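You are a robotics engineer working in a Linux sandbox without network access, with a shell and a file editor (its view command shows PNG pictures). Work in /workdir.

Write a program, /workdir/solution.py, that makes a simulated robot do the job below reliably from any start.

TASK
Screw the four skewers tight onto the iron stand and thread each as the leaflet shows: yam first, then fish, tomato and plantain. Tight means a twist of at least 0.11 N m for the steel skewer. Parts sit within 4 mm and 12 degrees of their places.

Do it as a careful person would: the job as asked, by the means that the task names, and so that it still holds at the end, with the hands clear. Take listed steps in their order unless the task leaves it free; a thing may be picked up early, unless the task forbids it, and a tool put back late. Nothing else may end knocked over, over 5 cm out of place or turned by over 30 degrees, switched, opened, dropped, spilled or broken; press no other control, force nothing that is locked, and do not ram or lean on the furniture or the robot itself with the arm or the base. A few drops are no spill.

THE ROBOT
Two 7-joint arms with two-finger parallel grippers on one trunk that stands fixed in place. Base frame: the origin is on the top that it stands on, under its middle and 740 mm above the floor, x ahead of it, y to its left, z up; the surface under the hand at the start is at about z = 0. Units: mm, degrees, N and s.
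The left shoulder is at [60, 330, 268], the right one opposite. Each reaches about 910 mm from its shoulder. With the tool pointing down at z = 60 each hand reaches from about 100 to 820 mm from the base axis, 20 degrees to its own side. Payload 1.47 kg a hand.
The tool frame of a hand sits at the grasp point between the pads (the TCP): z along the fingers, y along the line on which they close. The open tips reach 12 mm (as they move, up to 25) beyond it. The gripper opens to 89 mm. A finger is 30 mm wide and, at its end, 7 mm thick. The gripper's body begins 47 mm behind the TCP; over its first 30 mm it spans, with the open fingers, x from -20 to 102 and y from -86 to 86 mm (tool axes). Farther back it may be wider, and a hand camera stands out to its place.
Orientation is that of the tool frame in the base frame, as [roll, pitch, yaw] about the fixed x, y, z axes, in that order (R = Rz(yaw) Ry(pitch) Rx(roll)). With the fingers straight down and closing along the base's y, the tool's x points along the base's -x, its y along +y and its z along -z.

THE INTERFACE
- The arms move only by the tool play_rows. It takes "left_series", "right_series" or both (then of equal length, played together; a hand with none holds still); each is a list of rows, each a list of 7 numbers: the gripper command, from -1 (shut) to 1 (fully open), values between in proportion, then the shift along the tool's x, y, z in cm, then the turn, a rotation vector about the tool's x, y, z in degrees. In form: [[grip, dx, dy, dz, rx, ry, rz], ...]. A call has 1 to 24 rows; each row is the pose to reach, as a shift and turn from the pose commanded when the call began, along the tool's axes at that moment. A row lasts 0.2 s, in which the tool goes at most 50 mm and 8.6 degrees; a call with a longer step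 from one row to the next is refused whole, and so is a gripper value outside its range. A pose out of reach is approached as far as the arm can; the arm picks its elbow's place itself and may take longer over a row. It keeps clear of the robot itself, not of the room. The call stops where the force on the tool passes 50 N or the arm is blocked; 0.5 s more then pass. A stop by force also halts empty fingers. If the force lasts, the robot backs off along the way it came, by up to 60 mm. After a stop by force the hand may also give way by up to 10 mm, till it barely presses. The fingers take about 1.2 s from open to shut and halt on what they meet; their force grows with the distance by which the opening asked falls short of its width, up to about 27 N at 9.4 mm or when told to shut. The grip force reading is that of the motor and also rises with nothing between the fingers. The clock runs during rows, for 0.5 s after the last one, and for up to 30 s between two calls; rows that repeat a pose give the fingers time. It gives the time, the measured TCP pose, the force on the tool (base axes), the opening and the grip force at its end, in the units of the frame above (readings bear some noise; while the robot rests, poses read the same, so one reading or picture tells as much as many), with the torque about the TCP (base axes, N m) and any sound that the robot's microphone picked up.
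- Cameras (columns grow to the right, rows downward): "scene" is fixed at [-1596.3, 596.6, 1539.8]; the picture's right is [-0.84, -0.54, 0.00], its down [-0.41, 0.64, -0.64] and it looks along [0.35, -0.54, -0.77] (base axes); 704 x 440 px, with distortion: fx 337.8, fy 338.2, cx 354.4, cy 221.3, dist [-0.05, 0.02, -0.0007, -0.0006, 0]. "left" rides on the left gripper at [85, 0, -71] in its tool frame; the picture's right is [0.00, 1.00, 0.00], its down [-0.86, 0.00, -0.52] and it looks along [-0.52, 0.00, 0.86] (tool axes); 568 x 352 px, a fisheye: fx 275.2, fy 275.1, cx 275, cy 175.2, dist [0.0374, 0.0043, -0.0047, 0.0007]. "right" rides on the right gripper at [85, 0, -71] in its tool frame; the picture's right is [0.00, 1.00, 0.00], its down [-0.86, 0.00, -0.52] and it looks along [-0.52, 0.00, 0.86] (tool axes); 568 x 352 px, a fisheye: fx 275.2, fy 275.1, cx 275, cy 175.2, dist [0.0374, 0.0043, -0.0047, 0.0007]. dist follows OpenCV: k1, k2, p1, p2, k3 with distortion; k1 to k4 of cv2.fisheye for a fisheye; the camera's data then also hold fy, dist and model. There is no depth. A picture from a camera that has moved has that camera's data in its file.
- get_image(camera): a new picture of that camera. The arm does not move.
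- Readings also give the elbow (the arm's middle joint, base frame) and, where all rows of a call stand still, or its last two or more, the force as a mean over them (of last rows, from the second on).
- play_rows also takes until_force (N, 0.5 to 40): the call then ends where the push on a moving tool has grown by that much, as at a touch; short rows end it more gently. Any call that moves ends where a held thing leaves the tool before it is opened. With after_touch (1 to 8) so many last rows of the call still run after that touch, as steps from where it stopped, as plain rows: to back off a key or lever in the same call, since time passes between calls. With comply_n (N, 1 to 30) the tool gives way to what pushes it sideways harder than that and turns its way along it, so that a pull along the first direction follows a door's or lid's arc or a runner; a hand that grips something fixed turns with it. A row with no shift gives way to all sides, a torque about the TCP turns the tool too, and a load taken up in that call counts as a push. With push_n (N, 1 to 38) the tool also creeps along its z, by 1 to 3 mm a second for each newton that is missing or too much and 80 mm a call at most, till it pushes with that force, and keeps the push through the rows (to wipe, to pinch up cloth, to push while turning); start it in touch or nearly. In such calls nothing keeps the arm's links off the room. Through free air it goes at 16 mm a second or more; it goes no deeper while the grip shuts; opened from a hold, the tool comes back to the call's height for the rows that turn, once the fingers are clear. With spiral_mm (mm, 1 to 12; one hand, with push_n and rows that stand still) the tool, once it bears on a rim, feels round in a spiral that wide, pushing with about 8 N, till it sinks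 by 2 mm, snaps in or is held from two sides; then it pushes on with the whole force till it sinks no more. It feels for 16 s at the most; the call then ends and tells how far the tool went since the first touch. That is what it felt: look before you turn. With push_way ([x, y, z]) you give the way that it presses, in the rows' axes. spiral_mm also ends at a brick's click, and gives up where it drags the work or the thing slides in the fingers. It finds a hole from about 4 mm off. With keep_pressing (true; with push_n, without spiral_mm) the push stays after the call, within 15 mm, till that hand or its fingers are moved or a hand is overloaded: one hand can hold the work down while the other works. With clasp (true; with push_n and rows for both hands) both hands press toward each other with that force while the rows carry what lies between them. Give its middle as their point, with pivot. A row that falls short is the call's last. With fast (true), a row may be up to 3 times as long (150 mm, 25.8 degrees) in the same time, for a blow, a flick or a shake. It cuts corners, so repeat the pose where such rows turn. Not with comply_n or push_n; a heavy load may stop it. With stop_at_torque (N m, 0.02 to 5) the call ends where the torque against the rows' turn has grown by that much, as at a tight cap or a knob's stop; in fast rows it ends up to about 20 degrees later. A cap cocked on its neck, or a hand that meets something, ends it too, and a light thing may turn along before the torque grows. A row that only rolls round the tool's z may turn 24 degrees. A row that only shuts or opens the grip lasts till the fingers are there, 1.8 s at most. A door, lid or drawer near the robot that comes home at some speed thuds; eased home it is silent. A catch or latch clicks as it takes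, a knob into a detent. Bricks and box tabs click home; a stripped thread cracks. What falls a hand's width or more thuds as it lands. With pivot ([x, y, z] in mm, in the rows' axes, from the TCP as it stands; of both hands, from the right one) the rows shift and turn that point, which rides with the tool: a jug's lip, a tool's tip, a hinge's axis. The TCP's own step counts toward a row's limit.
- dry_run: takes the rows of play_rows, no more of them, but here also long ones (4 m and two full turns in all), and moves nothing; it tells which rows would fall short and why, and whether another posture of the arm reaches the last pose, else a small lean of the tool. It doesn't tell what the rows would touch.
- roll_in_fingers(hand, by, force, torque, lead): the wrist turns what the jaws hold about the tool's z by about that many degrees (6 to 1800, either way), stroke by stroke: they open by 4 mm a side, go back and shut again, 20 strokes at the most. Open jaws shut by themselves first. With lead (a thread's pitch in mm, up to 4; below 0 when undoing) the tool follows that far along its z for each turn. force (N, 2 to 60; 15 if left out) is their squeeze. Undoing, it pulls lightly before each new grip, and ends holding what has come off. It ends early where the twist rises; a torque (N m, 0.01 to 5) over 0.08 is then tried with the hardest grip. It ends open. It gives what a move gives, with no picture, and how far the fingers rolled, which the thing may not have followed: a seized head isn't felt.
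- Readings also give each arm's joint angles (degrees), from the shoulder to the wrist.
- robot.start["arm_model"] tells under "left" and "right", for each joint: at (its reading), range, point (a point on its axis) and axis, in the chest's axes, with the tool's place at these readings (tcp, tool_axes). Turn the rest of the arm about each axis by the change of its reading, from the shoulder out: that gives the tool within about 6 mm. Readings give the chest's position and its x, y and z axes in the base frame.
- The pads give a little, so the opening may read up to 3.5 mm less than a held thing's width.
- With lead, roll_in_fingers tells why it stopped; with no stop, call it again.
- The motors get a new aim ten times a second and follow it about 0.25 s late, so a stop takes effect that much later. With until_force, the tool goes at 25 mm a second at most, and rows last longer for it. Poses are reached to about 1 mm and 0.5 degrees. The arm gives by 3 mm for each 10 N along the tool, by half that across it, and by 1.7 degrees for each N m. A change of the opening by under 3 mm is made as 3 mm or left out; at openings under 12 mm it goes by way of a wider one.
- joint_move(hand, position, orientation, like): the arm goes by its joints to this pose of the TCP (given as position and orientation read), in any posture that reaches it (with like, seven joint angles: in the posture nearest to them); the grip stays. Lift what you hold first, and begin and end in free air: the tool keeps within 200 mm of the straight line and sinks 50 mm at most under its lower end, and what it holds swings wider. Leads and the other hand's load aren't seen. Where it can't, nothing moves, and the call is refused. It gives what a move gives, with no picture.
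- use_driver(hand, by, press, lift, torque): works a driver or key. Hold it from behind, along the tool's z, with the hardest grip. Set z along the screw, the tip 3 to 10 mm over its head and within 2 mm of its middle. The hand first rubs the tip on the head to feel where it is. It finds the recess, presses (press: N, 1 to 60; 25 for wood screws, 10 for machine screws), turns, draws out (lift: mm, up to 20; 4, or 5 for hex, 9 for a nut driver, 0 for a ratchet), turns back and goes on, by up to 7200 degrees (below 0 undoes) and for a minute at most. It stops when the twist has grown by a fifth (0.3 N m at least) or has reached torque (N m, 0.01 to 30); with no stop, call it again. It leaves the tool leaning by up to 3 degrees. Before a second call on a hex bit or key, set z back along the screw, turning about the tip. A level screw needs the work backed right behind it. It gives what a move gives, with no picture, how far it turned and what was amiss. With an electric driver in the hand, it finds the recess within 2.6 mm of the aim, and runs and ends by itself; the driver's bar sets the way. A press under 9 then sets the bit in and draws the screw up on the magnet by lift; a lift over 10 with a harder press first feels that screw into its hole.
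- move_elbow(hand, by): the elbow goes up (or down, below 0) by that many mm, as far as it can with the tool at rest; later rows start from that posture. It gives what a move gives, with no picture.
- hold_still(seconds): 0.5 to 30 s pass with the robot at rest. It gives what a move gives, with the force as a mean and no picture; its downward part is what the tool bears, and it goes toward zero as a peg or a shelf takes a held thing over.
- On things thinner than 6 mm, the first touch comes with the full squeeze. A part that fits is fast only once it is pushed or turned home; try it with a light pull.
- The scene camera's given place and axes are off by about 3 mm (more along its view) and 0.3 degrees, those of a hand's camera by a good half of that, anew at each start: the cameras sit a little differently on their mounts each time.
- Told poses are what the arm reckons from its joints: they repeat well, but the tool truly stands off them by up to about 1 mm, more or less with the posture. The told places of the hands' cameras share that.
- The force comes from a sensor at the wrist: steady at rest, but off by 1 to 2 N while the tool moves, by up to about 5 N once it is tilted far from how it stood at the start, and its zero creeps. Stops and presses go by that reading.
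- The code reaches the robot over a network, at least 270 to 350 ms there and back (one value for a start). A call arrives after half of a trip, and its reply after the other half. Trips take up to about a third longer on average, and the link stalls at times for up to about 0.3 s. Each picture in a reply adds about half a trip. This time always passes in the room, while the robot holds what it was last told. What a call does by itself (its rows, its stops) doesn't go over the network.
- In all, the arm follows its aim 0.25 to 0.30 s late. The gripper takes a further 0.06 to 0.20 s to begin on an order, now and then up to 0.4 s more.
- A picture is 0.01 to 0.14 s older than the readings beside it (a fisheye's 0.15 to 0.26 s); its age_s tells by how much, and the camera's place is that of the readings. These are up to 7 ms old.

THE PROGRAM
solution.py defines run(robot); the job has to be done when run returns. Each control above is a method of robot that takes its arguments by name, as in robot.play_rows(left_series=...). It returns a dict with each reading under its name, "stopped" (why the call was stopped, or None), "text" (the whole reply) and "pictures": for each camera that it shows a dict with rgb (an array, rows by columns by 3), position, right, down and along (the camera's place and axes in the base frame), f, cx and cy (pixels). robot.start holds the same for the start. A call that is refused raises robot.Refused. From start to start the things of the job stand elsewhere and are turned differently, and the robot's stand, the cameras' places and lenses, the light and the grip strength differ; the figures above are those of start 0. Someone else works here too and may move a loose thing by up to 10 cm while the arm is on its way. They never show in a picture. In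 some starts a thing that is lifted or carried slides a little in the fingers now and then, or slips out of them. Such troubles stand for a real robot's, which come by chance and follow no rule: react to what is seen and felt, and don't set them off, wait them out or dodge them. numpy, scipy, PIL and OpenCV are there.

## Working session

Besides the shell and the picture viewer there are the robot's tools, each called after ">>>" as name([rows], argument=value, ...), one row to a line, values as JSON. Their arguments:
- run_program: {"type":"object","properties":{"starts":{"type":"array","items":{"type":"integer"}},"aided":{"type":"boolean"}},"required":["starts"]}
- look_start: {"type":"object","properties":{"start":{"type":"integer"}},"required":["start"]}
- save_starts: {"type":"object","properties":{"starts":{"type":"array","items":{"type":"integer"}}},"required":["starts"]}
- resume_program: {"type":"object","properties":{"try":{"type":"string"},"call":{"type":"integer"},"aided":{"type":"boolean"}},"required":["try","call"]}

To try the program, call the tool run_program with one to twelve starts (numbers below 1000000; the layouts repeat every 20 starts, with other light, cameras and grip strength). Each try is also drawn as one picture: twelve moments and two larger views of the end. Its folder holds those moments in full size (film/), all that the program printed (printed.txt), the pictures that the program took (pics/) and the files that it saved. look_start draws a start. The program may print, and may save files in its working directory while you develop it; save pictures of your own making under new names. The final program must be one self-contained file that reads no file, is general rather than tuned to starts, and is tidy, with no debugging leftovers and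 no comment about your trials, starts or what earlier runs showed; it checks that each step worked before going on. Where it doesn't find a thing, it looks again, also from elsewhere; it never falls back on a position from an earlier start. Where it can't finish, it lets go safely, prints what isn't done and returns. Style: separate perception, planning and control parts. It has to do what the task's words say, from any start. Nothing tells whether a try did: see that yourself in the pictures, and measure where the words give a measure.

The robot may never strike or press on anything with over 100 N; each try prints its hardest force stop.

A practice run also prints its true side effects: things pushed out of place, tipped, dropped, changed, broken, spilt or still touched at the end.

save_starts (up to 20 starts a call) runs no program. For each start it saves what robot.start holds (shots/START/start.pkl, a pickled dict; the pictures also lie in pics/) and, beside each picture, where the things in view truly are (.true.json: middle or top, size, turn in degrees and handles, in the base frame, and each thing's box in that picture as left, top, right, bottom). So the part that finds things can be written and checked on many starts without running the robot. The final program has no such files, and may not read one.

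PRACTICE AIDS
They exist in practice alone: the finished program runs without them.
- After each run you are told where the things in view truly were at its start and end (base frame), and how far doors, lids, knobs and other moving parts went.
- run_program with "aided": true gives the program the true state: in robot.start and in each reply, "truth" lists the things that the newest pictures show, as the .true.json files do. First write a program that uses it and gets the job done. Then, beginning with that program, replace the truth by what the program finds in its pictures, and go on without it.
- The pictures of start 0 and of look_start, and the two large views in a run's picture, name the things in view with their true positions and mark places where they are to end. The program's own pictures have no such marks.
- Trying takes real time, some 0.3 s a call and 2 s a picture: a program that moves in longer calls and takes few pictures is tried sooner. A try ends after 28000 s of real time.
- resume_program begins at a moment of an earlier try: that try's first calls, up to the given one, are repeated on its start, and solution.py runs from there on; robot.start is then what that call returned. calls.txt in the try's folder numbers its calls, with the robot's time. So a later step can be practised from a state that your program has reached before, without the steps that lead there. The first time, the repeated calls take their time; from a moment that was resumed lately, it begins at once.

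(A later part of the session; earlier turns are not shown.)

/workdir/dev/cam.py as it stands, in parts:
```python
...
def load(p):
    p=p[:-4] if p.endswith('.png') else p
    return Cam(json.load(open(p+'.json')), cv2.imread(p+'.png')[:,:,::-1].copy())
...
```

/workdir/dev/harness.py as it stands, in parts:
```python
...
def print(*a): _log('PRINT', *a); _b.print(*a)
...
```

```bash
cd /workdir && head -c 9000 runs/019_start422/log.txt; echo; wc runs/019_start422/log.txt
```

```text
  27.1 #15 calibrate (right, [ 307.3 -180.1]) -> None [ 307.5 -186.9] 2.75 err [1.5 1.1] -0.2 mount [-3.1  0.3  0.1  0.4  0.1  0.1]
  53.4 #29 calibrate (left, [ 307.3 -180.1]) -> None [ 306.9 -187.9] 2.75 err [0.9 0.1] -0.2 mount [-2.  -3.3  1.8  0.1 -0.1 -0.1]
  80.5 #45 survey (right) -> None 19: (fish@[ 247.  -359.2]/3 q1.57, fish@[ 305.  -355.4]/3 q1.56, fish@[ 363.6 -350.6]/9 q1.61, fish@[ 421.  -346.2]/3 q1.55, plantain@[323.4  94.2]/0 q1.90, plantain@[323.4 -21.5]/0 q1.89, plantain@[323.7 153.1]/0 q1.82, plantain@[341.5  34.6]/0 q1.81, sk@[387.3  36.2] q0.71, sk@[387.3 152.2] q0.78, sk@[387.7  94.3] q0.80, tomato@[ 252.3 -425.2]/0 q1.98, tomato@[ 309.8 -420.7]/0 q1.97, tomato@[ 367.7 -416.7]/0 q1.97, tomato@[ 425.7 -412.5]/0 q1.95, yam@[259.3  36.6]/0 q1.76, yam@[259.3 152.4]/0 q1.88, yam@[259.4  94.4]/3 q1.91, yam@[259.5 -21.5]/3 q1.86)
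 102.1 #58 survey (left) -> None 20: (fish@[ 247.  -359.2]/3 q1.57, fish@[ 305.  -355.4]/3 q1.56, fish@[ 363.6 -350.6]/9 q1.61, fish@[ 421.  -346.2]/3 q1.55, plantain@[323.2 152.5]/0 q1.95, plantain@[323.5 -21.7]/0 q1.93, plantain@[323.6  94.4]/0 q1.97, plantain@[341.7  33.8]/0 q1.97, sk@[386.7  36.2] q0.93, sk@[386.9 152.2] q0.86, sk@[387.2  94. ] q0.89, sk@[387.6 -21.4] q0.98, tomato@[ 252.3 -425.2]/0 q1.98, tomato@[ 309.8 -420.7]/0 q1.97, tomato@[ 367.7 -416.7]/0 q1.97, tomato@[ 425.7 -412.5]/0 q1.95, yam@[259.5  94.4]/-3 q1.96, yam@[259.5 -21.8]/0 q1.97, yam@[259.6  36.1]/0 q1.96, yam@[259.9 152. ]/-6 q1.97)
 102.1 #58 first_look () -> None 20: (fish@[ 247.  -359.2]/3 q1.57, fish@[ 305.  -355.4]/3 q1.56, fish@[ 363.6 -350.6]/9 q1.61, fish@[ 421.  -346.2]/3 q1.55, plantain@[323.2 152.5]/0 q1.95, plantain@[323.5 -21.7]/0 q1.93, plantain@[323.6  94.4]/0 q1.97, plantain@[341.7  33.8]/0 q1.97, sk@[386.7  36.2] q0.93, sk@[386.9 152.2] q0.86, sk@[387.2  94. ] q0.89, sk@[387.6 -21.4] q0.98, tomato@[ 252.3 -425.2]/0 q1.98, tomato@[ 309.8 -420.7]/0 q1.97, tomato@[ 367.7 -416.7]/0 q1.97, tomato@[ 425.7 -412.5]/0 q1.95, yam@[259.5  94.4]/-3 q1.96, yam@[259.5 -21.8]/0 q1.97, yam@[259.6  36.1]/0 q1.96, yam@[259.9 152. ]/-6 q1.97)
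 108.4 #61 confirm (left, sk@[388.3 -22.1] q0.99) -> True 
 118.2 #67 grip_rod (left, sk@[388.3 -22.1] q0.99) -> [-0. -0. 91.] pos [388.1 -21.9  95. ] F [-1.1  0.  -0.2] gap 4.7 sq 25.3 q [ -9  24  59 123 -29  48 -22]
 123.8 #71 stand_is_in_place (left, view) -> True 
 131.5 #74 feel_down (left, [-0. -0. 91.], [ 269.9 -228.6]) -> 19.10 pos [ 269.4 -228.7  110.1] F [-0.1 -0.6 -2. ] gap 4.7 sq 25.0 q [ 30  43  51  92 -37  63   2]
 194.1 #101 spin_down (left, 2, 6) -> None pos [ 269.7 -227.6  106. ] F [-0.1  0.5  0. ] gap 16.0 sq 0.0 q [ 30  43  51  93 -37  62   2]
 209.0 #109 turn_foot (left, [ 269.9 -228.6], (20.00)) -> 0.07 
 218.8 #116 turn_foot (left, [ 269.9 -228.6], (4.00, 4.00, 4.00)) -> 0.19 
 224.0 #119 tighten (left, 2) -> 0.19 
 231.0 #123 sight_stand (left) -> None [ 306.7 -187.4] 2.50 err [0.7 0.6] -0.5
 235.3 #126 confirm (left, sk@[387.9  36.6] q0.99) -> True 
 245.1 #132 grip_rod (left, sk@[387.9  36.6] q0.99) -> [ 0.8 -0.  91.5] pos [387.8  37.   95.5] F [-0.1  0.4 -0.1] gap 4.7 sq 24.9 q [-34  28  78 131 -37  49 -21]
 251.1 #136 stand_is_in_place (left, view) -> True 
 257.3 #138 feel_down (left, [ 0.8 -0.  91.5], [ 347.2 -224.6]) -> 19.40 pos [ 347.2 -223.7  110.9] F [ 0.5 -0.3 -1.9] gap 4.7 sq 25.0 q [ 26  50  54  83 -42  68  -5]
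 322.0 #165 spin_down (left, 3, 6) -> None pos [ 347.6 -224.5  106.7] F [ 0.2  0.5 -0.1] gap 16.0 sq 0.1 q [ 26  51  54  83 -43  68  -4]
 337.0 #173 turn_foot (left, [ 347.2 -224.6], (20.00)) -> 0.14 
 346.8 #180 turn_foot (left, [ 347.2 -224.6], (4.00, 4.00, 4.00)) -> 0.14 
 356.8 #187 turn_foot (left, [ 347.2 -224.6], (4.00, 4.00, 4.00)) -> 0.19 
 361.8 #190 tighten (left, 3) -> 0.19 
 368.8 #194 sight_stand (left) -> None [ 306.9 -187.1] 2.75 err [ 0.9 -0.1] -0.2
 373.5 #197 confirm (left, sk@[387.8  93.8] q0.97) -> True 
 383.1 #203 grip_rod (left, sk@[387.8  93.8] q0.97) -> [-0.5  0.  91.3] pos [388.1  93.9  95.3] F [-0.8  0.4 -0.1] gap 4.7 sq 25.6 q [-52  41  91 137 -51  57 -17]
 389.0 #207 stand_is_in_place (left, view) -> True 
 399.6 #212 feel_down (left, [-0.5  0.  91.3], [ 266.2 -150.1]) -> 19.30 pos [ 265.7 -150.7  110.6] F [-0.1  0.4 -0.2] gap 4.7 sq 25.1 q [  9  39  67 111 -42  59   5]
 466.0 #239 spin_down (left, 1, 6) -> None pos [ 266.4 -150.1  106.1] F [ 0.2  0.  -0.2] gap 16.0 sq 0.2 q [  9  39  66 112 -43  58   5]
 480.9 #247 turn_foot (left, [ 266.2 -150.1], (20.00)) -> 0.06 
 490.5 #254 turn_foot (left, [ 266.2 -150.1], (4.00, 4.00, 4.00)) -> 0.16 
 495.7 #257 tighten (left, 1) -> 0.16 
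 502.7 #261 sight_stand (left) -> None [ 306.9 -187. ] 2.75 err [0.9 0. ] -0.2
 507.6 #264 confirm (left, sk@[387.7 151.8] q0.97) -> True 
 517.3 #270 grip_rod (left, sk@[387.7 151.8] q0.97) -> [-0.  -0.  90.9] pos [387.9 151.7  94.9] F [ 0.1  0.2 -0.2] gap 4.7 sq 24.8 q [-66  47  97 143 -56  61 -20]
 523.3 #274 stand_is_in_place (left, view) -> True 
 529.5 #276 feel_down (left, [-0.  -0.  90.9], [ 343.9 -146.2]) -> 19.20 pos [ 343.9 -146.4  110.1] F [ 0.1 -0.3 -0.1] gap 4.7 sq 25.3 q [  6  46  67 103 -47  64  -1]
 593.7 #303 spin_down (left, 0, 6) -> None pos [ 344.4 -146.1  106.1] F [ 0.4  0.1 -0.4] gap 16.0 sq 0.1 q [  5  47  67 103 -48  64   0]
 610.2 #311 turn_foot (left, [ 343.9 -146.2], (20.00)) -> -0.04 
 620.1 #318 turn_foot (left, [ 343.9 -146.2], (4.00, 4.00, 4.00)) -> 0.10 
 629.6 #325 turn_foot (left, [ 343.9 -146.2], (4.00, 4.00, 4.00)) -> 0.17 
 634.7 #328 tighten (left, 0) -> 0.17 
 636.8 #329 TEXT left hand out of reach, approached as far as the arm can: row 4 (row 4: joint 6 at its end (1 is at the shoulder); short by 7.0 mm and 7.0 degrees)
 636.8 #329 PRINT Setback: the left hand fell short of its pose.
 637.9 #330 TEXT left hand out of reach, approached as far as the arm can: row 1 (row 1: joint 6 at its end (1 is at the shoulder); short by 15.0 mm and 1.0 degrees)
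 637.9 #330 PRINT Setback: the left hand fell short of its pose.
 639.0 #331 TEXT left hand out of reach, approached as far as the arm can: row 1 (row 1: joint 6 at its end (1 is at the shoulder); short by 16.0 mm and 1.0 degrees)
 639.0 #331 PRINT Setback: the left hand fell short of its pose.
 640.3 #332 TEXT left hand out of reach, approached as far as the arm can: row 1 (row 1: joint 6 at its end (1 is at the shoulder); short by 28.0 mm and 1.0 degrees)
 640.3 #332 PRINT Setback: the left hand fell short of its pose.
 641.5 #333 TEXT left hand out of reach, approached as far as the arm can: row 1 (row 1: joint 6 at its end (1 is at the shoulder); short by 25.0 mm and 1.0 degrees)
 641.5 #333 PRINT Setback: the left hand fell short of its pose.
 642.8 #334 TEXT left hand out of reach, approached as far as the arm can: row 1 (row 1: joint 6 at its end (1 is at the shoulder); short by 5.0 mm and 4.0 degrees)
 642.8 #334 PRINT Setback: the left hand fell short of its pose.
 643.9 #335 TEXT left hand out of reach, approached as far as the arm can: row 1 (row 1: joint 6 at its end (1 is at the shoulder); short by 23.0 mm and 1.0 degrees)
 643.9 #335 PRINT Setback: the left hand fell short of its pose.
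 645.0 #336 TEXT left hand out of reach, approached as far as the arm can: row 1 (row 1: joint 6 at its end (1 is at the shoulder); short by 10.0 mm and 2.0 degrees)
 645.0 #336 PRINT Setback: the left hand fell short of its pose.
 646.0 #337 TEXT left hand out of reach, approached as far as the arm can: row 1 (row 1: joint 6 at its end (1 is at the shoulder); short by 8.0 mm and 1.0 degrees)
 646.0 #337 PRINT Setback: the left hand fell short of its pose.
 647.1 #338 TEXT left hand out of reach, approached as far as the arm can: row 1 (row 1: joint 6 at its end (1 is at the shoulder); short by 6.0 mm and 1.0 degrees)
 647.1 #338 PRINT Setback: the left hand fell short of its pose.
 651.0 #341 confirm (left, yam@[259.4 -21.6]/0 q1.91) -> True 
 657.1 #344 grip_piece (left, Grip(yam@[259.4 -21.6]/0 q1.91 90 lean 0 open 45)) -> None pos [258.8 -21.5  31. ] F [-0.1  0.1  0.2] gap 29.6 sq 6.3 q [  87   37  -37  110 -149  -44  123]
 658.4 #346 hole_in_hand (left, yam@[259.4 -21.6]/0 q1.91) -> [ 0.2 -0.   5. ] pos [258.8 -21.5  31. ] F [ 0.1 -0.1  0.1] gap 29.6 sq 6.7 q [  87   37  -37  110 -149  -44  123]
 662.7 #348 TEXT left hand out of reach, approached as far as the arm can: row 5 (row 5: joint 6 at its end (1 is at the shoulder); short by 12.0 mm and 0.0 degrees)
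 662.7 #348 PRINT Setback: the left hand fell short of its pose.
 663.9 #349 TEXT left hand out of reach, approached as far as the arm can: row 1 (row 1: joint 6 at its end (1 is at the shoulder); short by 20.0 mm and 0.0 degrees)
 663.9 #349 PRINT Setback: the left hand fell short of its pose.
 665.1 #350 TEXT left hand out of reach, approached as far as the arm can: row 1 (row 1: joint 6 at its end (1 is at the shoulder); short by 13.0 mm and 0.0 degrees)
 665.1 #350 PRINT Setback: the left hand fell short of its pose.
 666.2 #351 TEXT left hand out of reach, approached as far as the ar
  158  3504 19058 runs/019_start422/log.txt
```

```bash
cd /workdir && for d in runs/019_*; do echo $d; grep -h "grip_rod\|grip_piece" $d/log.txt | sed 's/.*(\(left\|right\).* q \[/\1 [/' | tr '\n' ' ' | tr -s ' '; echo; done; python3 - <<'E'
import pickle,glob
for s in range(20):
    try:
        d=pickle.load(open(f'/workdir/shots/{s}/start.pkl','rb'))
        print(s,[round(x) for x in d['left_joint angles']],[round(x) for x in d['right_joint angles']],d['left_position'],d['right_position'])
    except Exception as e: print(s,e)
print([ (j['range']) for j in d['arm_model']['left']['joints']] if 'joints' in d['arm_model']['left'] else d['arm_model']['left'])
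E
```

```text
runs/019_start420
left [ 68 1 -21 140 1 39 -43] left [ 61 -6 -20 148 -3 38 -46] left [ 62 -6 -21 148 -4 38 -46] left [ 55 -14 -22 155 -8 38 -50] left [ 54 -22 -32 160 -18 40 -53] left [ 77 0 -13 157 0 24 -26] left [ 75 -9 -19 166 -8 22 -26] left [ 67 -20 -21 175 -17 24 -22] left [ 55 -24 -26 175 -6 37 37] left [ 79 -22 -38 174 -31 27 -19] right [ 18 -4 -16 161 -3 23 -87] right [ 15 -15 -14 172 -9 23 -77] right [ -6 -20 12 172 8 39 -2] right [ 14 -15 -13 172 -9 23 -77] right [ -7 -20 12 172 9 51 -1] right [ 13 -15 -12 172 -8 23 -81] right [ 10 -4 -20 160 -3 23 -96] right [ 8 -15 -23 171 -14 23 -91] right [-16 -18 5 172 -1 38 -10] right [ 8 -15 -24 171 -15 23 -91] right [-18 -19 6 172 -4 50 -9] right [ 5 -14 -20 171 -13 23 -93] left [146 35 -89 154 60 42 -84] left [149 46 -94 161 69 50 -97] left [ 135 39 -78 141 58 47 -108] left [161 70 -97 170 80 71 -99] 
runs/019_start421
left [ 24 14 24 124 -8 43 -37] left [ 16 7 26 133 -5 41 -45] left [ 11 0 25 141 0 39 -54] left [ 11 -6 18 147 3 38 -64] left [ 31 12 28 143 -12 28 -20] left [ 24 3 31 153 -4 25 -31] left [ 22 -5 30 162 7 23 -42] left [ 22 -13 24 170 13 23 -57] right [ 37 6 -41 151 8 25 -107] right [ 40 -7 -49 162 -14 23 -86] right [ 29 -21 -47 172 -36 27 -73] right [ 8 -22 -20 173 -15 40 3] right [ 31 -22 -50 172 -38 28 -72] right [ 40 10 -52 148 18 26 -118] right [ 50 -7 -71 159 -18 24 -95] right [ 30 -22 -64 168 -43 29 -82] right [ 18 -45 -68 176 -65 47 -77] left [ 35 9 13 145 -5 27 -38] left [ 28 3 14 153 -2 24 -46] left [ 25 -3 9 160 1 23 -56] left [ 31 16 22 135 -12 30 -72] 
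runs/019_start422
left [ -9 24 59 123 -29 48 -22] left [-34 28 78 131 -37 49 -21] left [-52 41 91 137 -51 57 -17] left [-66 47 97 143 -56 61 -20] left [ 87 37 -37 110 -149 -44 123] left [ 82 28 -34 122 -154 -37 120] left [ 95 27 -56 134 -141 -37 105] left [ 97 24 -68 144 -138 -35 85] right [ 42 5 -44 152 8 25 -108] right [ 39 9 -50 148 16 26 -114] left [ 85 46 -48 102 -137 -52 108] 
runs/019_start423
left [ 8 9 35 132 -8 41 -42] left [ 8 1 29 140 -1 39 -53] left [ 8 -5 22 147 3 38 -63] left [ 8 -10 14 152 4 38 -72] left [ 26 -4 26 161 5 23 -42] left [ 25 -12 22 169 12 23 -52] left [ 23 -20 14 176 11 24 -64] left [ 30 4 27 152 -4 25 -120] right [ 13 4 -12 151 2 24 -89] right [ 13 -5 -12 162 -2 22 -77] right [ 12 -16 -10 173 -7 22 -72] right [ -5 -20 12 173 13 38 7] right [ 13 -16 -11 174 -8 23 -71] right [ 8 4 -18 152 3 25 -102] right [ 12 -6 -24 163 -7 22 -96] right [ 8 -18 -25 174 -19 24 -88] right [-11 -21 1 174 -2 39 -8] right [ 10 -18 -28 174 -22 24 -87] left [ 24 4 18 152 -3 25 -45] left [ 21 -3 14 160 1 23 -56] left [ 18 -8 9 166 2 22 -66] left [ 21 10 27 144 -10 28 11] 
runs/019_start425
left [ 15 15 33 125 -12 43 -35] left [ 1 8 41 134 -7 40 -43] left [ -9 -1 44 142 1 39 -55] left [ -8 -8 37 148 8 38 -68] left [ 10 15 48 142 -23 29 -10] left [-11 6 64 153 -14 25 -24] left [-14 -12 69 161 27 25 -53] left [ 18 -4 30 160 5 23 -134] right [ 38 7 -45 150 12 26 -102] right [ 40 -6 -52 161 -11 23 -82] right [ 30 -20 -49 171 -34 26 -67] right [ 7 -20 -19 172 -11 39 5] right [ 30 -20 -50 171 -35 27 -69] right [ 38 11 -54 148 20 27 -124] right [ 47 -7 -72 159 -16 24 -99] right [ 27 -22 -62 168 -43 30 -85] right [ 14 -42 -64 177 -61 43 -80] left [ 25 11 20 143 -8 28 -38] left [ 26 18 26 134 -15 31 -42] left [ 18 2 23 154 -2 24 -47] left [ 15 -4 20 161 4 23 -59] 
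runs/019_start427
left [ 15 10 37 132 -9 41 -32] left [ 11 0 35 141 0 39 -43] left [ 8 -8 33 149 7 38 -55] left [ 4 -16 30 156 13 39 -67] left [ 15 -2 49 158 4 24 -30] left [ 17 -14 47 167 26 25 -47] left [ 22 -24 39 175 33 28 -61] left [ 14 11 51 147 -18 27 -99] right [ 47 -7 -56 161 -14 23 -88] right [ 35 -21 -53 171 -38 27 -68] right [ 11 -20 -22 172 -15 39 4] right [ 7 -20 -21 172 -16 40 0] right [ 33 -20 -50 171 -35 27 -70] right [ 10 -21 -20 172 -12 52 3] right [ 10 -20 -21 172 -12 52 4] right [ 31 -20 -47 171 -33 27 -69] right [ 45 -5 -65 159 -12 24 -99] right [ 34 -22 -66 167 -44 30 -80] right [ 20 -42 -68 175 -63 45 -76] right [ -2 -25 -30 174 -28 48 -5] right [ 31 -20 -62 168 -40 28 -83] left [ 10 5 42 151 -8 25 -30] left [ 3 -5 47 160 10 23 -49] left [ 1 -14 45 167 24 24 -66] left [ 4 19 54 139 -29 33 -53] 
runs/019_start429
left [ 38 -5 4 147 1 38 -48] left [ 37 -12 -2 154 -1 38 -55] left [ 31 -18 -5 160 -3 38 -62] left [ 22 -22 -7 163 -4 40 -72] left [ 42 -8 19 165 7 22 -32] left [ 42 -18 14 174 11 23 -45] left [ 28 -21 10 174 19 38 24] left [ 51 -17 2 174 2 23 -36] left [ 27 -21 -9 174 5 44 18] left [ 58 -17 -7 174 -5 23 -35] right [-25 -3 39 160 6 23 -85] right [-19 -16 42 170 26 24 -90] right [ 5 -28 25 181 26 28 -83] right [-13 -29 41 174 33 51 -5] right [ 2 -14 17 171 10 23 -81] right [ -7 -4 8 162 2 23 -91] right [ -5 -15 7 172 5 23 -93] right [-28 -22 34 172 20 41 -14] right [ -4 -15 5 172 3 23 -92] right [-27 -22 33 172 15 52 -11] right [ -5 -15 6 173 4 23 -93] left [ 74 -9 -35 166 -14 23 -38] left [ 63 -18 -38 171 -27 25 -39] left [ 77 1 -28 154 1 26 -72] left [ 50 -26 -43 176 -38 29 -46] 
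runs/019_start430
left [ 15 15 33 124 -12 43 -34] left [-12 10 54 134 -12 41 -39] left [-33 0 69 141 0 39 -54] left [-30 -54 89 155 72 57 -87] left [-15 -25 69 167 48 32 -81] left [ 2 19 56 141 -31 31 -97] right [ 43 6 -48 151 11 25 -102] right [ 46 -8 -58 162 -19 23 -78] right [ 34 -23 -56 171 -43 29 -65] right [ 48 13 -61 148 25 28 -125] right [ 57 -14 -84 158 -33 27 -86] right [ 36 -28 -72 167 -53 35 -77] left [ 0 3 41 153 -6 24 -44] left [ -4 -4 39 160 6 23 -91] left [ -8 17 55 143 -29 30 -78] 
runs/019_start431
left [ 16 15 32 124 -12 43 -35] left [ 3 8 39 134 -7 41 -42] left [ -8 0 44 141 0 39 -54] left [-10 -7 39 147 7 38 -67] left [ 7 16 50 142 -26 30 -11] left [-15 8 68 153 -17 25 -22] left [-15 -11 70 161 26 25 -56] left [ -1 -18 52 169 33 26 -71] right [ 20 4 -25 152 4 25 -102] right [ 19 -6 -28 162 -8 23 -88] right [ 13 -18 -29 173 -21 24 -79] right [ -5 -21 -5 174 -5 39 -2] right [ 16 -18 -31 173 -24 25 -80] right [ 17 7 -33 149 8 26 -113] right [ 20 -5 -41 160 -8 23 -104] right [ 12 -17 -44 170 -29 25 -93] right [ 2 -33 -48 179 -47 34 -90] left [ 17 19 35 135 -20 32 -22] left [ 13 10 34 145 -12 27 -33] left [ 7 3 34 153 -4 24 -45] left [ 1 -4 34 160 6 23 -60] 
runs/019_start432
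left [ 33 0 16 141 0 39 -42] left [ 30 -7 12 149 2 38 -50] left [ 27 -14 8 156 3 38 -58] left [ 26 -20 0 162 0 39 -65] left [ 42 0 23 157 0 24 -26] left [ 41 -10 21 167 9 23 -36] left [ 41 -20 16 176 13 24 -43] left [ 24 -23 16 175 22 39 20] left [ 49 -20 5 176 4 24 -40] right [ 26 -4 -23 161 -4 23 -89] right [ -2 -15 8 172 5 22 -2] right [ -4 -20 10 173 7 38 0] right [ -4 -15 10 172 6 23 0] right [ -6 -20 10 172 8 51 0] right [ -5 -15 11 172 8 22 2] right [ 14 -4 -24 161 -4 23 -96] right [ 12 -15 -29 171 -18 23 -88] right [-10 -18 -2 172 -5 38 -8] right [ 13 -16 -29 171 -20 23 -88] right [-10 -19 -3 172 -8 50 -6] right [ 11 -15 -27 171 -18 23 -89] left [ 61 5 -5 151 1 25 -35] left [ 59 -3 -10 160 -2 23 -39] left [ 55 -10 -15 168 -8 22 -43] left [ 49 -18 -23 174 -18 24 -46] 
0 [38, -18, -16, 130, -5, 67, -155] [49, -20, -13, 122, -4, 77, -142] [420.3, 193.7, 253.7] [374.5, -115.3, 312.3]
1 [40, -11, -13, 119, -2, 71, -152] [82, -26, -51, 126, -21, 72, -140] [440.2, 143.2, 282.1] [427.5, -177.2, 264.2]
2 [32, -6, -3, 120, 0, 66, -151] [59, -28, -22, 122, -10, 84, -139] [447.5, 118.1, 251.7] [360.5, -152.5, 342.7]
3 [71, -30, -50, 122, -23, 80, -150] [46, -15, -8, 115, -2, 80, -141] [444.0, 270.7, 297.8] [380.9, -90.5, 334.6]
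4 [38, -19, -16, 126, -5, 73, -155] [63, -26, -25, 126, -11, 79, -138] [418.7, 196.3, 290.1] [365.1, -140.6, 311.5]
5 [61, -20, -21, 117, -7, 82, -138] [61, -31, -24, 128, -12, 81, -138] [373.9, 113.6, 342.7] [355.3, -164.6, 318.4]
6 [32, -6, -3, 117, 0, 69, -151] [74, -42, -42, 125, -26, 89, -140] [448.2, 114.3, 267.4] [386.6, -253.4, 330.3]
7 [61, -26, -24, 126, -11, 78, -138] [99, -35, -67, 122, -33, 76, -135] [364.4, 143.3, 310.4] [459.7, -202.5, 249.8]
8 [61, -22, -22, 120, -8, 80, -138] [81, -32, -48, 122, -23, 82, -139] [372.7, 119.6, 330.6] [417.4, -200.7, 310.0]
9 [59, -42, -44, 127, -28, 87, -154] [38, -7, 3, 112, 1, 75, -139] [399.7, 343.3, 312.7] [389.8, -34.7, 304.2]
10 [47, -8, -18, 120, -3, 68, -150] [80, -33, -46, 122, -24, 83, -139] [444.8, 127.2, 263.5] [413.7, -207.0, 314.8]
11 [40, -14, -14, 123, -3, 70, -153] [86, -25, -52, 120, -20, 76, -139] [433.0, 162.1, 276.6] [432.4, -165.0, 289.3]
12 [69, -25, -50, 117, -19, 80, -154] [60, -24, -22, 119, -9, 83, -139] [460.2, 270.1, 317.1] [368.5, -132.7, 346.2]
13 [61, -21, -21, 117, -7, 83, -139] [78, -36, -49, 131, -27, 76, -138] [374.0, 115.7, 345.1] [407.2, -219.8, 262.0]
14 [62, -27, -23, 122, -10, 83, -138] [71, -26, -55, 124, -22, 73, -154] [362.7, 146.7, 338.7] [461.9, -280.2, 267.0]
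15 [40, -8, -12, 123, -2, 65, -151] [75, -40, -47, 133, -29, 78, -138] [442.8, 134.5, 247.2] [397.2, -237.4, 266.1]
16 [60, -20, -21, 122, -7, 76, -138] [80, -32, -48, 125, -24, 79, -139] [376.4, 108.8, 305.0] [416.0, -202.5, 289.8]
17 [61, -25, -23, 121, -10, 82, -138] [60, -31, -24, 127, -12, 81, -139] [366.3, 137.8, 336.7] [355.5, -164.6, 320.6]
18 [41, -7, -12, 118, -2, 68, -150] [61, -27, -23, 124, -11, 81, -138] [446.8, 120.3, 264.4] [363.1, -147.2, 326.9]
19 [38, -14, -14, 130, -4, 64, -154] [82, -28, -52, 130, -23, 69, -139] [429.2, 174.8, 237.7] [422.1, -188.8, 239.8]
{'at': [38.44, -13.99, -14.49, 129.56, -3.8, 63.94, -153.89], 'range': [[-175.0, 175.0], [-116.0, 118.0], [-175.0, 175.0], [-3.0, 181.0], [-175.0, 175.0], [-95.0, 178.0], [-175.0, 175.0]], 'point': [[60.0, 330.0, 0.0], [60.0, 330.0, 0.0], [4.5, 374.0, 284.3], [51.3, 353.7, 296.6], [360.7, 208.3, 216.3], [360.7, 208.3, 216.3], [429.1, 174.8, 119.5]], 'axis': [[0.0, 0.0, -1.0], [0.6216, 0.7833, 0.0], [0.1893, -0.1503, -0.9703], [0.4116, 0.9093, -0.0605], [-0.8079, 0.3948, 0.4375], [0.4387, 0.8987, -0.0009], [-0.0013, 0.0017, 1.0]], 'slides': [False, False, False, False, False, False, False], 'tcp': [429.3, 174.5, -30.3], 'tool_axes': [[-1.0, -0.0015, -0.0013], [-0.0015, 1.0, -0.0017], [0.0013, -0.0017, -1.0]]}
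```

```bash
cd /workdir && cat dev/kin.py; grep -n "PRINT\|STOP\|TEXT" runs/019_start4{20,25,27,30}/log.txt | cut -c1-220
```

```text
from scipy.optimize import least_squares
class Kin:
    def __init__(s, start, side):
        m = start['arm_model'][side]
        s.at, s.pt, s.ax = np.array(m['at']), np.array(m['point']), np.array(m['axis'])
        s.ax = s.ax / np.linalg.norm(s.ax, axis=1)[:, None]
        s.rng = np.array(m['range']); s.tcp = np.array(m['tcp']); s.TR = np.array(m['tool_axes']).T
        s.cp = np.array(start['chest position']); s.cR = np.array(start['chest axes']).T
    def fk(s, q):
        R, t = np.eye(3), np.zeros(3); pts = []
        for i in range(7):
            pts.append(s.cp + s.cR @ (R @ s.pt[i] + t))
            Ri = Rot.from_rotvec(s.ax[i] * (q[i] - s.at[i]), degrees=True).as_matrix()
            t = t + R @ (s.pt[i] - Ri @ s.pt[i]); R = R @ Ri
        return s.cp + s.cR @ (R @ s.tcp + t), s.cR @ R @ s.TR, pts
    def ik(s, p, R, j3=0):
        d = p - (s.cp + s.pt[0]); az = np.degrees(np.arctan2(d[1], d[0])) * s.ax[0][2]
        best = None
        for j7 in (-120, 0, 120):
            def res(x):
                q = np.insert(x, 2, j3); a, B, _ = s.fk(q)
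                return np.concatenate([a - p, 3 * Rot.from_matrix(R.T @ B).as_rotvec(degrees=True)])
            r = least_squares(res, [az, 0, 115, 0, 65, j7], bounds=np.delete(s.rng, 2, 0).T)
            if best is None or r.cost < best.cost: best = r
        return np.insert(best.x, 2, j3), np.sqrt(2 * best.cost)
runs/019_start420/log.txt:15: 201.6 #107 STOP stopped in row 3 (left hand): the held thing left the tool; the commanded pose is now the measured one
runs/019_start420/log.txt:16: 201.6 #107 PRINT Setback: the left hand stopped in row 3 (left hand): the held thing left the tool; the commanded pose is now the measured one.
runs/019_start420/log.txt:185:1194.5 #661 PRINT Setback: the fingers closed on no plantain.
runs/019_start420/log.txt:204:1280.3 #715 PRINT Done. The skewers took 0.25, 0.18, 0.19, 0.21 N m.
runs/019_start425/log.txt:66: 690.0 #356 PRINT Setback: the fingers closed on no yam.
runs/019_start425/log.txt:180:1183.3 #657 PRINT Done. The skewers took 0.27, 0.28, 0.26, 0.29 N m.
runs/019_start427/log.txt:104: 865.2 #464 PRINT Setback: the fingers closed on no fish.
runs/019_start427/log.txt:121: 952.6 #515 STOP stopped in row 1 (right hand): the held thing left the tool; the commanded pose is now the measured one
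runs/019_start427/log.txt:122: 952.6 #515 PRINT Setback: the right hand stopped in row 1 (right hand): the held thing left the tool; the commanded pose is now the measured one.
runs/019_start427/log.txt:207:1299.0 #720 PRINT Done. The skewers took 0.16, 0.18, 0.15, 0.26 N m.
runs/019_start430/log.txt:14: 194.4 #105 PRINT A part is no longer where it was seen; looking for it again.
runs/019_start430/log.txt:17: 204.4 #113 PRINT A part is no longer where it was seen; looking for it again.
runs/019_start430/log.txt:20: 215.0 #121 PRINT A part is no longer where it was seen; looking for it again.
runs/019_start430/log.txt:23: 225.6 #129 PRINT A part is no longer where it was seen; looking for it again.
runs/019_start430/log.txt:26: 236.1 #137 PRINT A part is no longer where it was seen; looking for it again.
runs/019_start430/log.txt:29: 242.3 #142 PRINT Setback: no loose skewer is in sight.
runs/019_start430/log.txt:32: 266.6 #157 PRINT A part is no longer where it was seen; looking for it again.
runs/019_start430/log.txt:35: 277.0 #165 PRINT A part is no longer where it was seen; looking for it again.
runs/019_start430/log.txt:38: 287.3 #173 PRINT A part is no longer where it was seen; looking for it again.
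runs/019_start430/log.txt:51: 434.6 #253 PRINT A part is no longer where it was seen; looking for it again.
runs/019_start430/log.txt:54: 444.2 #261 PRINT A part is no longer where it was seen; looking for it again.
runs/019_start430/log.txt:66: 584.9 #333 PRINT A part is no longer where it was seen; looking for it again.
runs/019_start430/log.txt:69: 595.0 #341 PRINT A part is no longer where it was seen; looking for it again.
runs/019_start430/log.txt:72: 605.0 #349 PRINT A part is no longer where it was seen; looking for it again.
runs/019_start430/log.txt:75: 614.8 #357 PRINT A part is no longer where it was seen; looking for it again.
runs/019_start430/log.txt:78: 624.8 #365 PRINT A part is no longer where it was seen; looking for it again.
runs/019_start430/log.txt:81: 630.7 #370 PRINT Setback: no loose skewer is in sight.
runs/019_start430/log.txt:84: 655.3 #385 PRINT A part is no longer where it was seen; looking for it again.
runs/019_start430/log.txt:87: 665.3 #393 PRINT A part is no longer where it was seen; looking for it again.
runs/019_start430/log.txt:90: 675.1 #401 PRINT A part is no longer where it was seen; looking for it again.
runs/019_start430/log.txt:93: 685.0 #409 PRINT A part is no longer where it was seen; looking for it again.
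runs/019_start430/log.txt:96: 694.9 #417 PRINT A part is no longer where it was seen; looking for it again.
runs/019_start430/log.txt:99: 700.7 #422 PRINT Setback: no loose skewer is in sight.
runs/019_start430/log.txt:102: 725.4 #437 PRINT A part is no longer where it was seen; looking for it again.
runs/019_start430/log.txt:105: 735.2 #445 PRINT A part is no longer where it was seen; looking for it again.
runs/019_start430/log.txt:108: 745.4 #453 PRINT A part is no longer where it was seen; looking for it again.
runs/019_start430/log.txt:111: 755.2 #461 PRINT A part is no longer where it was seen; looking for it again.
runs/019_start430/log.txt:114: 765.1 #469 PRINT A part is no longer where it was seen; looking for it again.
runs/019_start430/log.txt:117: 771.2 #474 PRINT Setback: no loose skewer is in sight.
runs/019_start430/log.txt:120: 795.7 #489 PRINT A part is no longer where it was seen; looking for it again.
runs/019_start430/log.txt:123: 805.8 #497 PRINT A part is no longer where it was seen; looking for it again.
runs/019_start430/log.txt:126: 815.6 #505 PRINT A part is no longer where it was seen; looking for it again.
runs/019_start430/log.txt:129: 825.7 #513 PRINT A part is no longer where it was seen; looking for it again.
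runs/019_start430/log.txt:132: 835.5 #521 PRINT A part is no longer where it was seen; looking for it again.
runs/019_start430/log.txt:135: 841.4 #526 PRINT Setback: no loose skewer is in sight.
runs/019_start430/log.txt:138: 866.6 #541 PRINT A part is no longer where it was seen; looking for it again.
runs/019_start430/log.txt:141: 876.5 #549 PRINT A part is no longer where it was seen; looking for it again.
runs/019_start430/log.txt:144: 886.4 #557 PRINT A part is no longer where it was seen; looking for it again.
runs/019_start430/log.txt:147: 896.2 #565 PRINT A part is no longer where it was seen; looking for it again.
runs/019_start430/log.txt:150: 906.1 #573 PRINT A part is no longer where it was seen; looking for it again.
runs/019_start430/log.txt:153: 911.9 #578 PRINT Setback: no loose skewer is in sight.
runs/019_start430/log.txt:231:1225.3 #765 PRINT Setback: the fingers closed on no plantain.
runs/019_start430/log.txt:258:1336.4 #834 PRINT Not done: skewer 4 is not on the stand.
```

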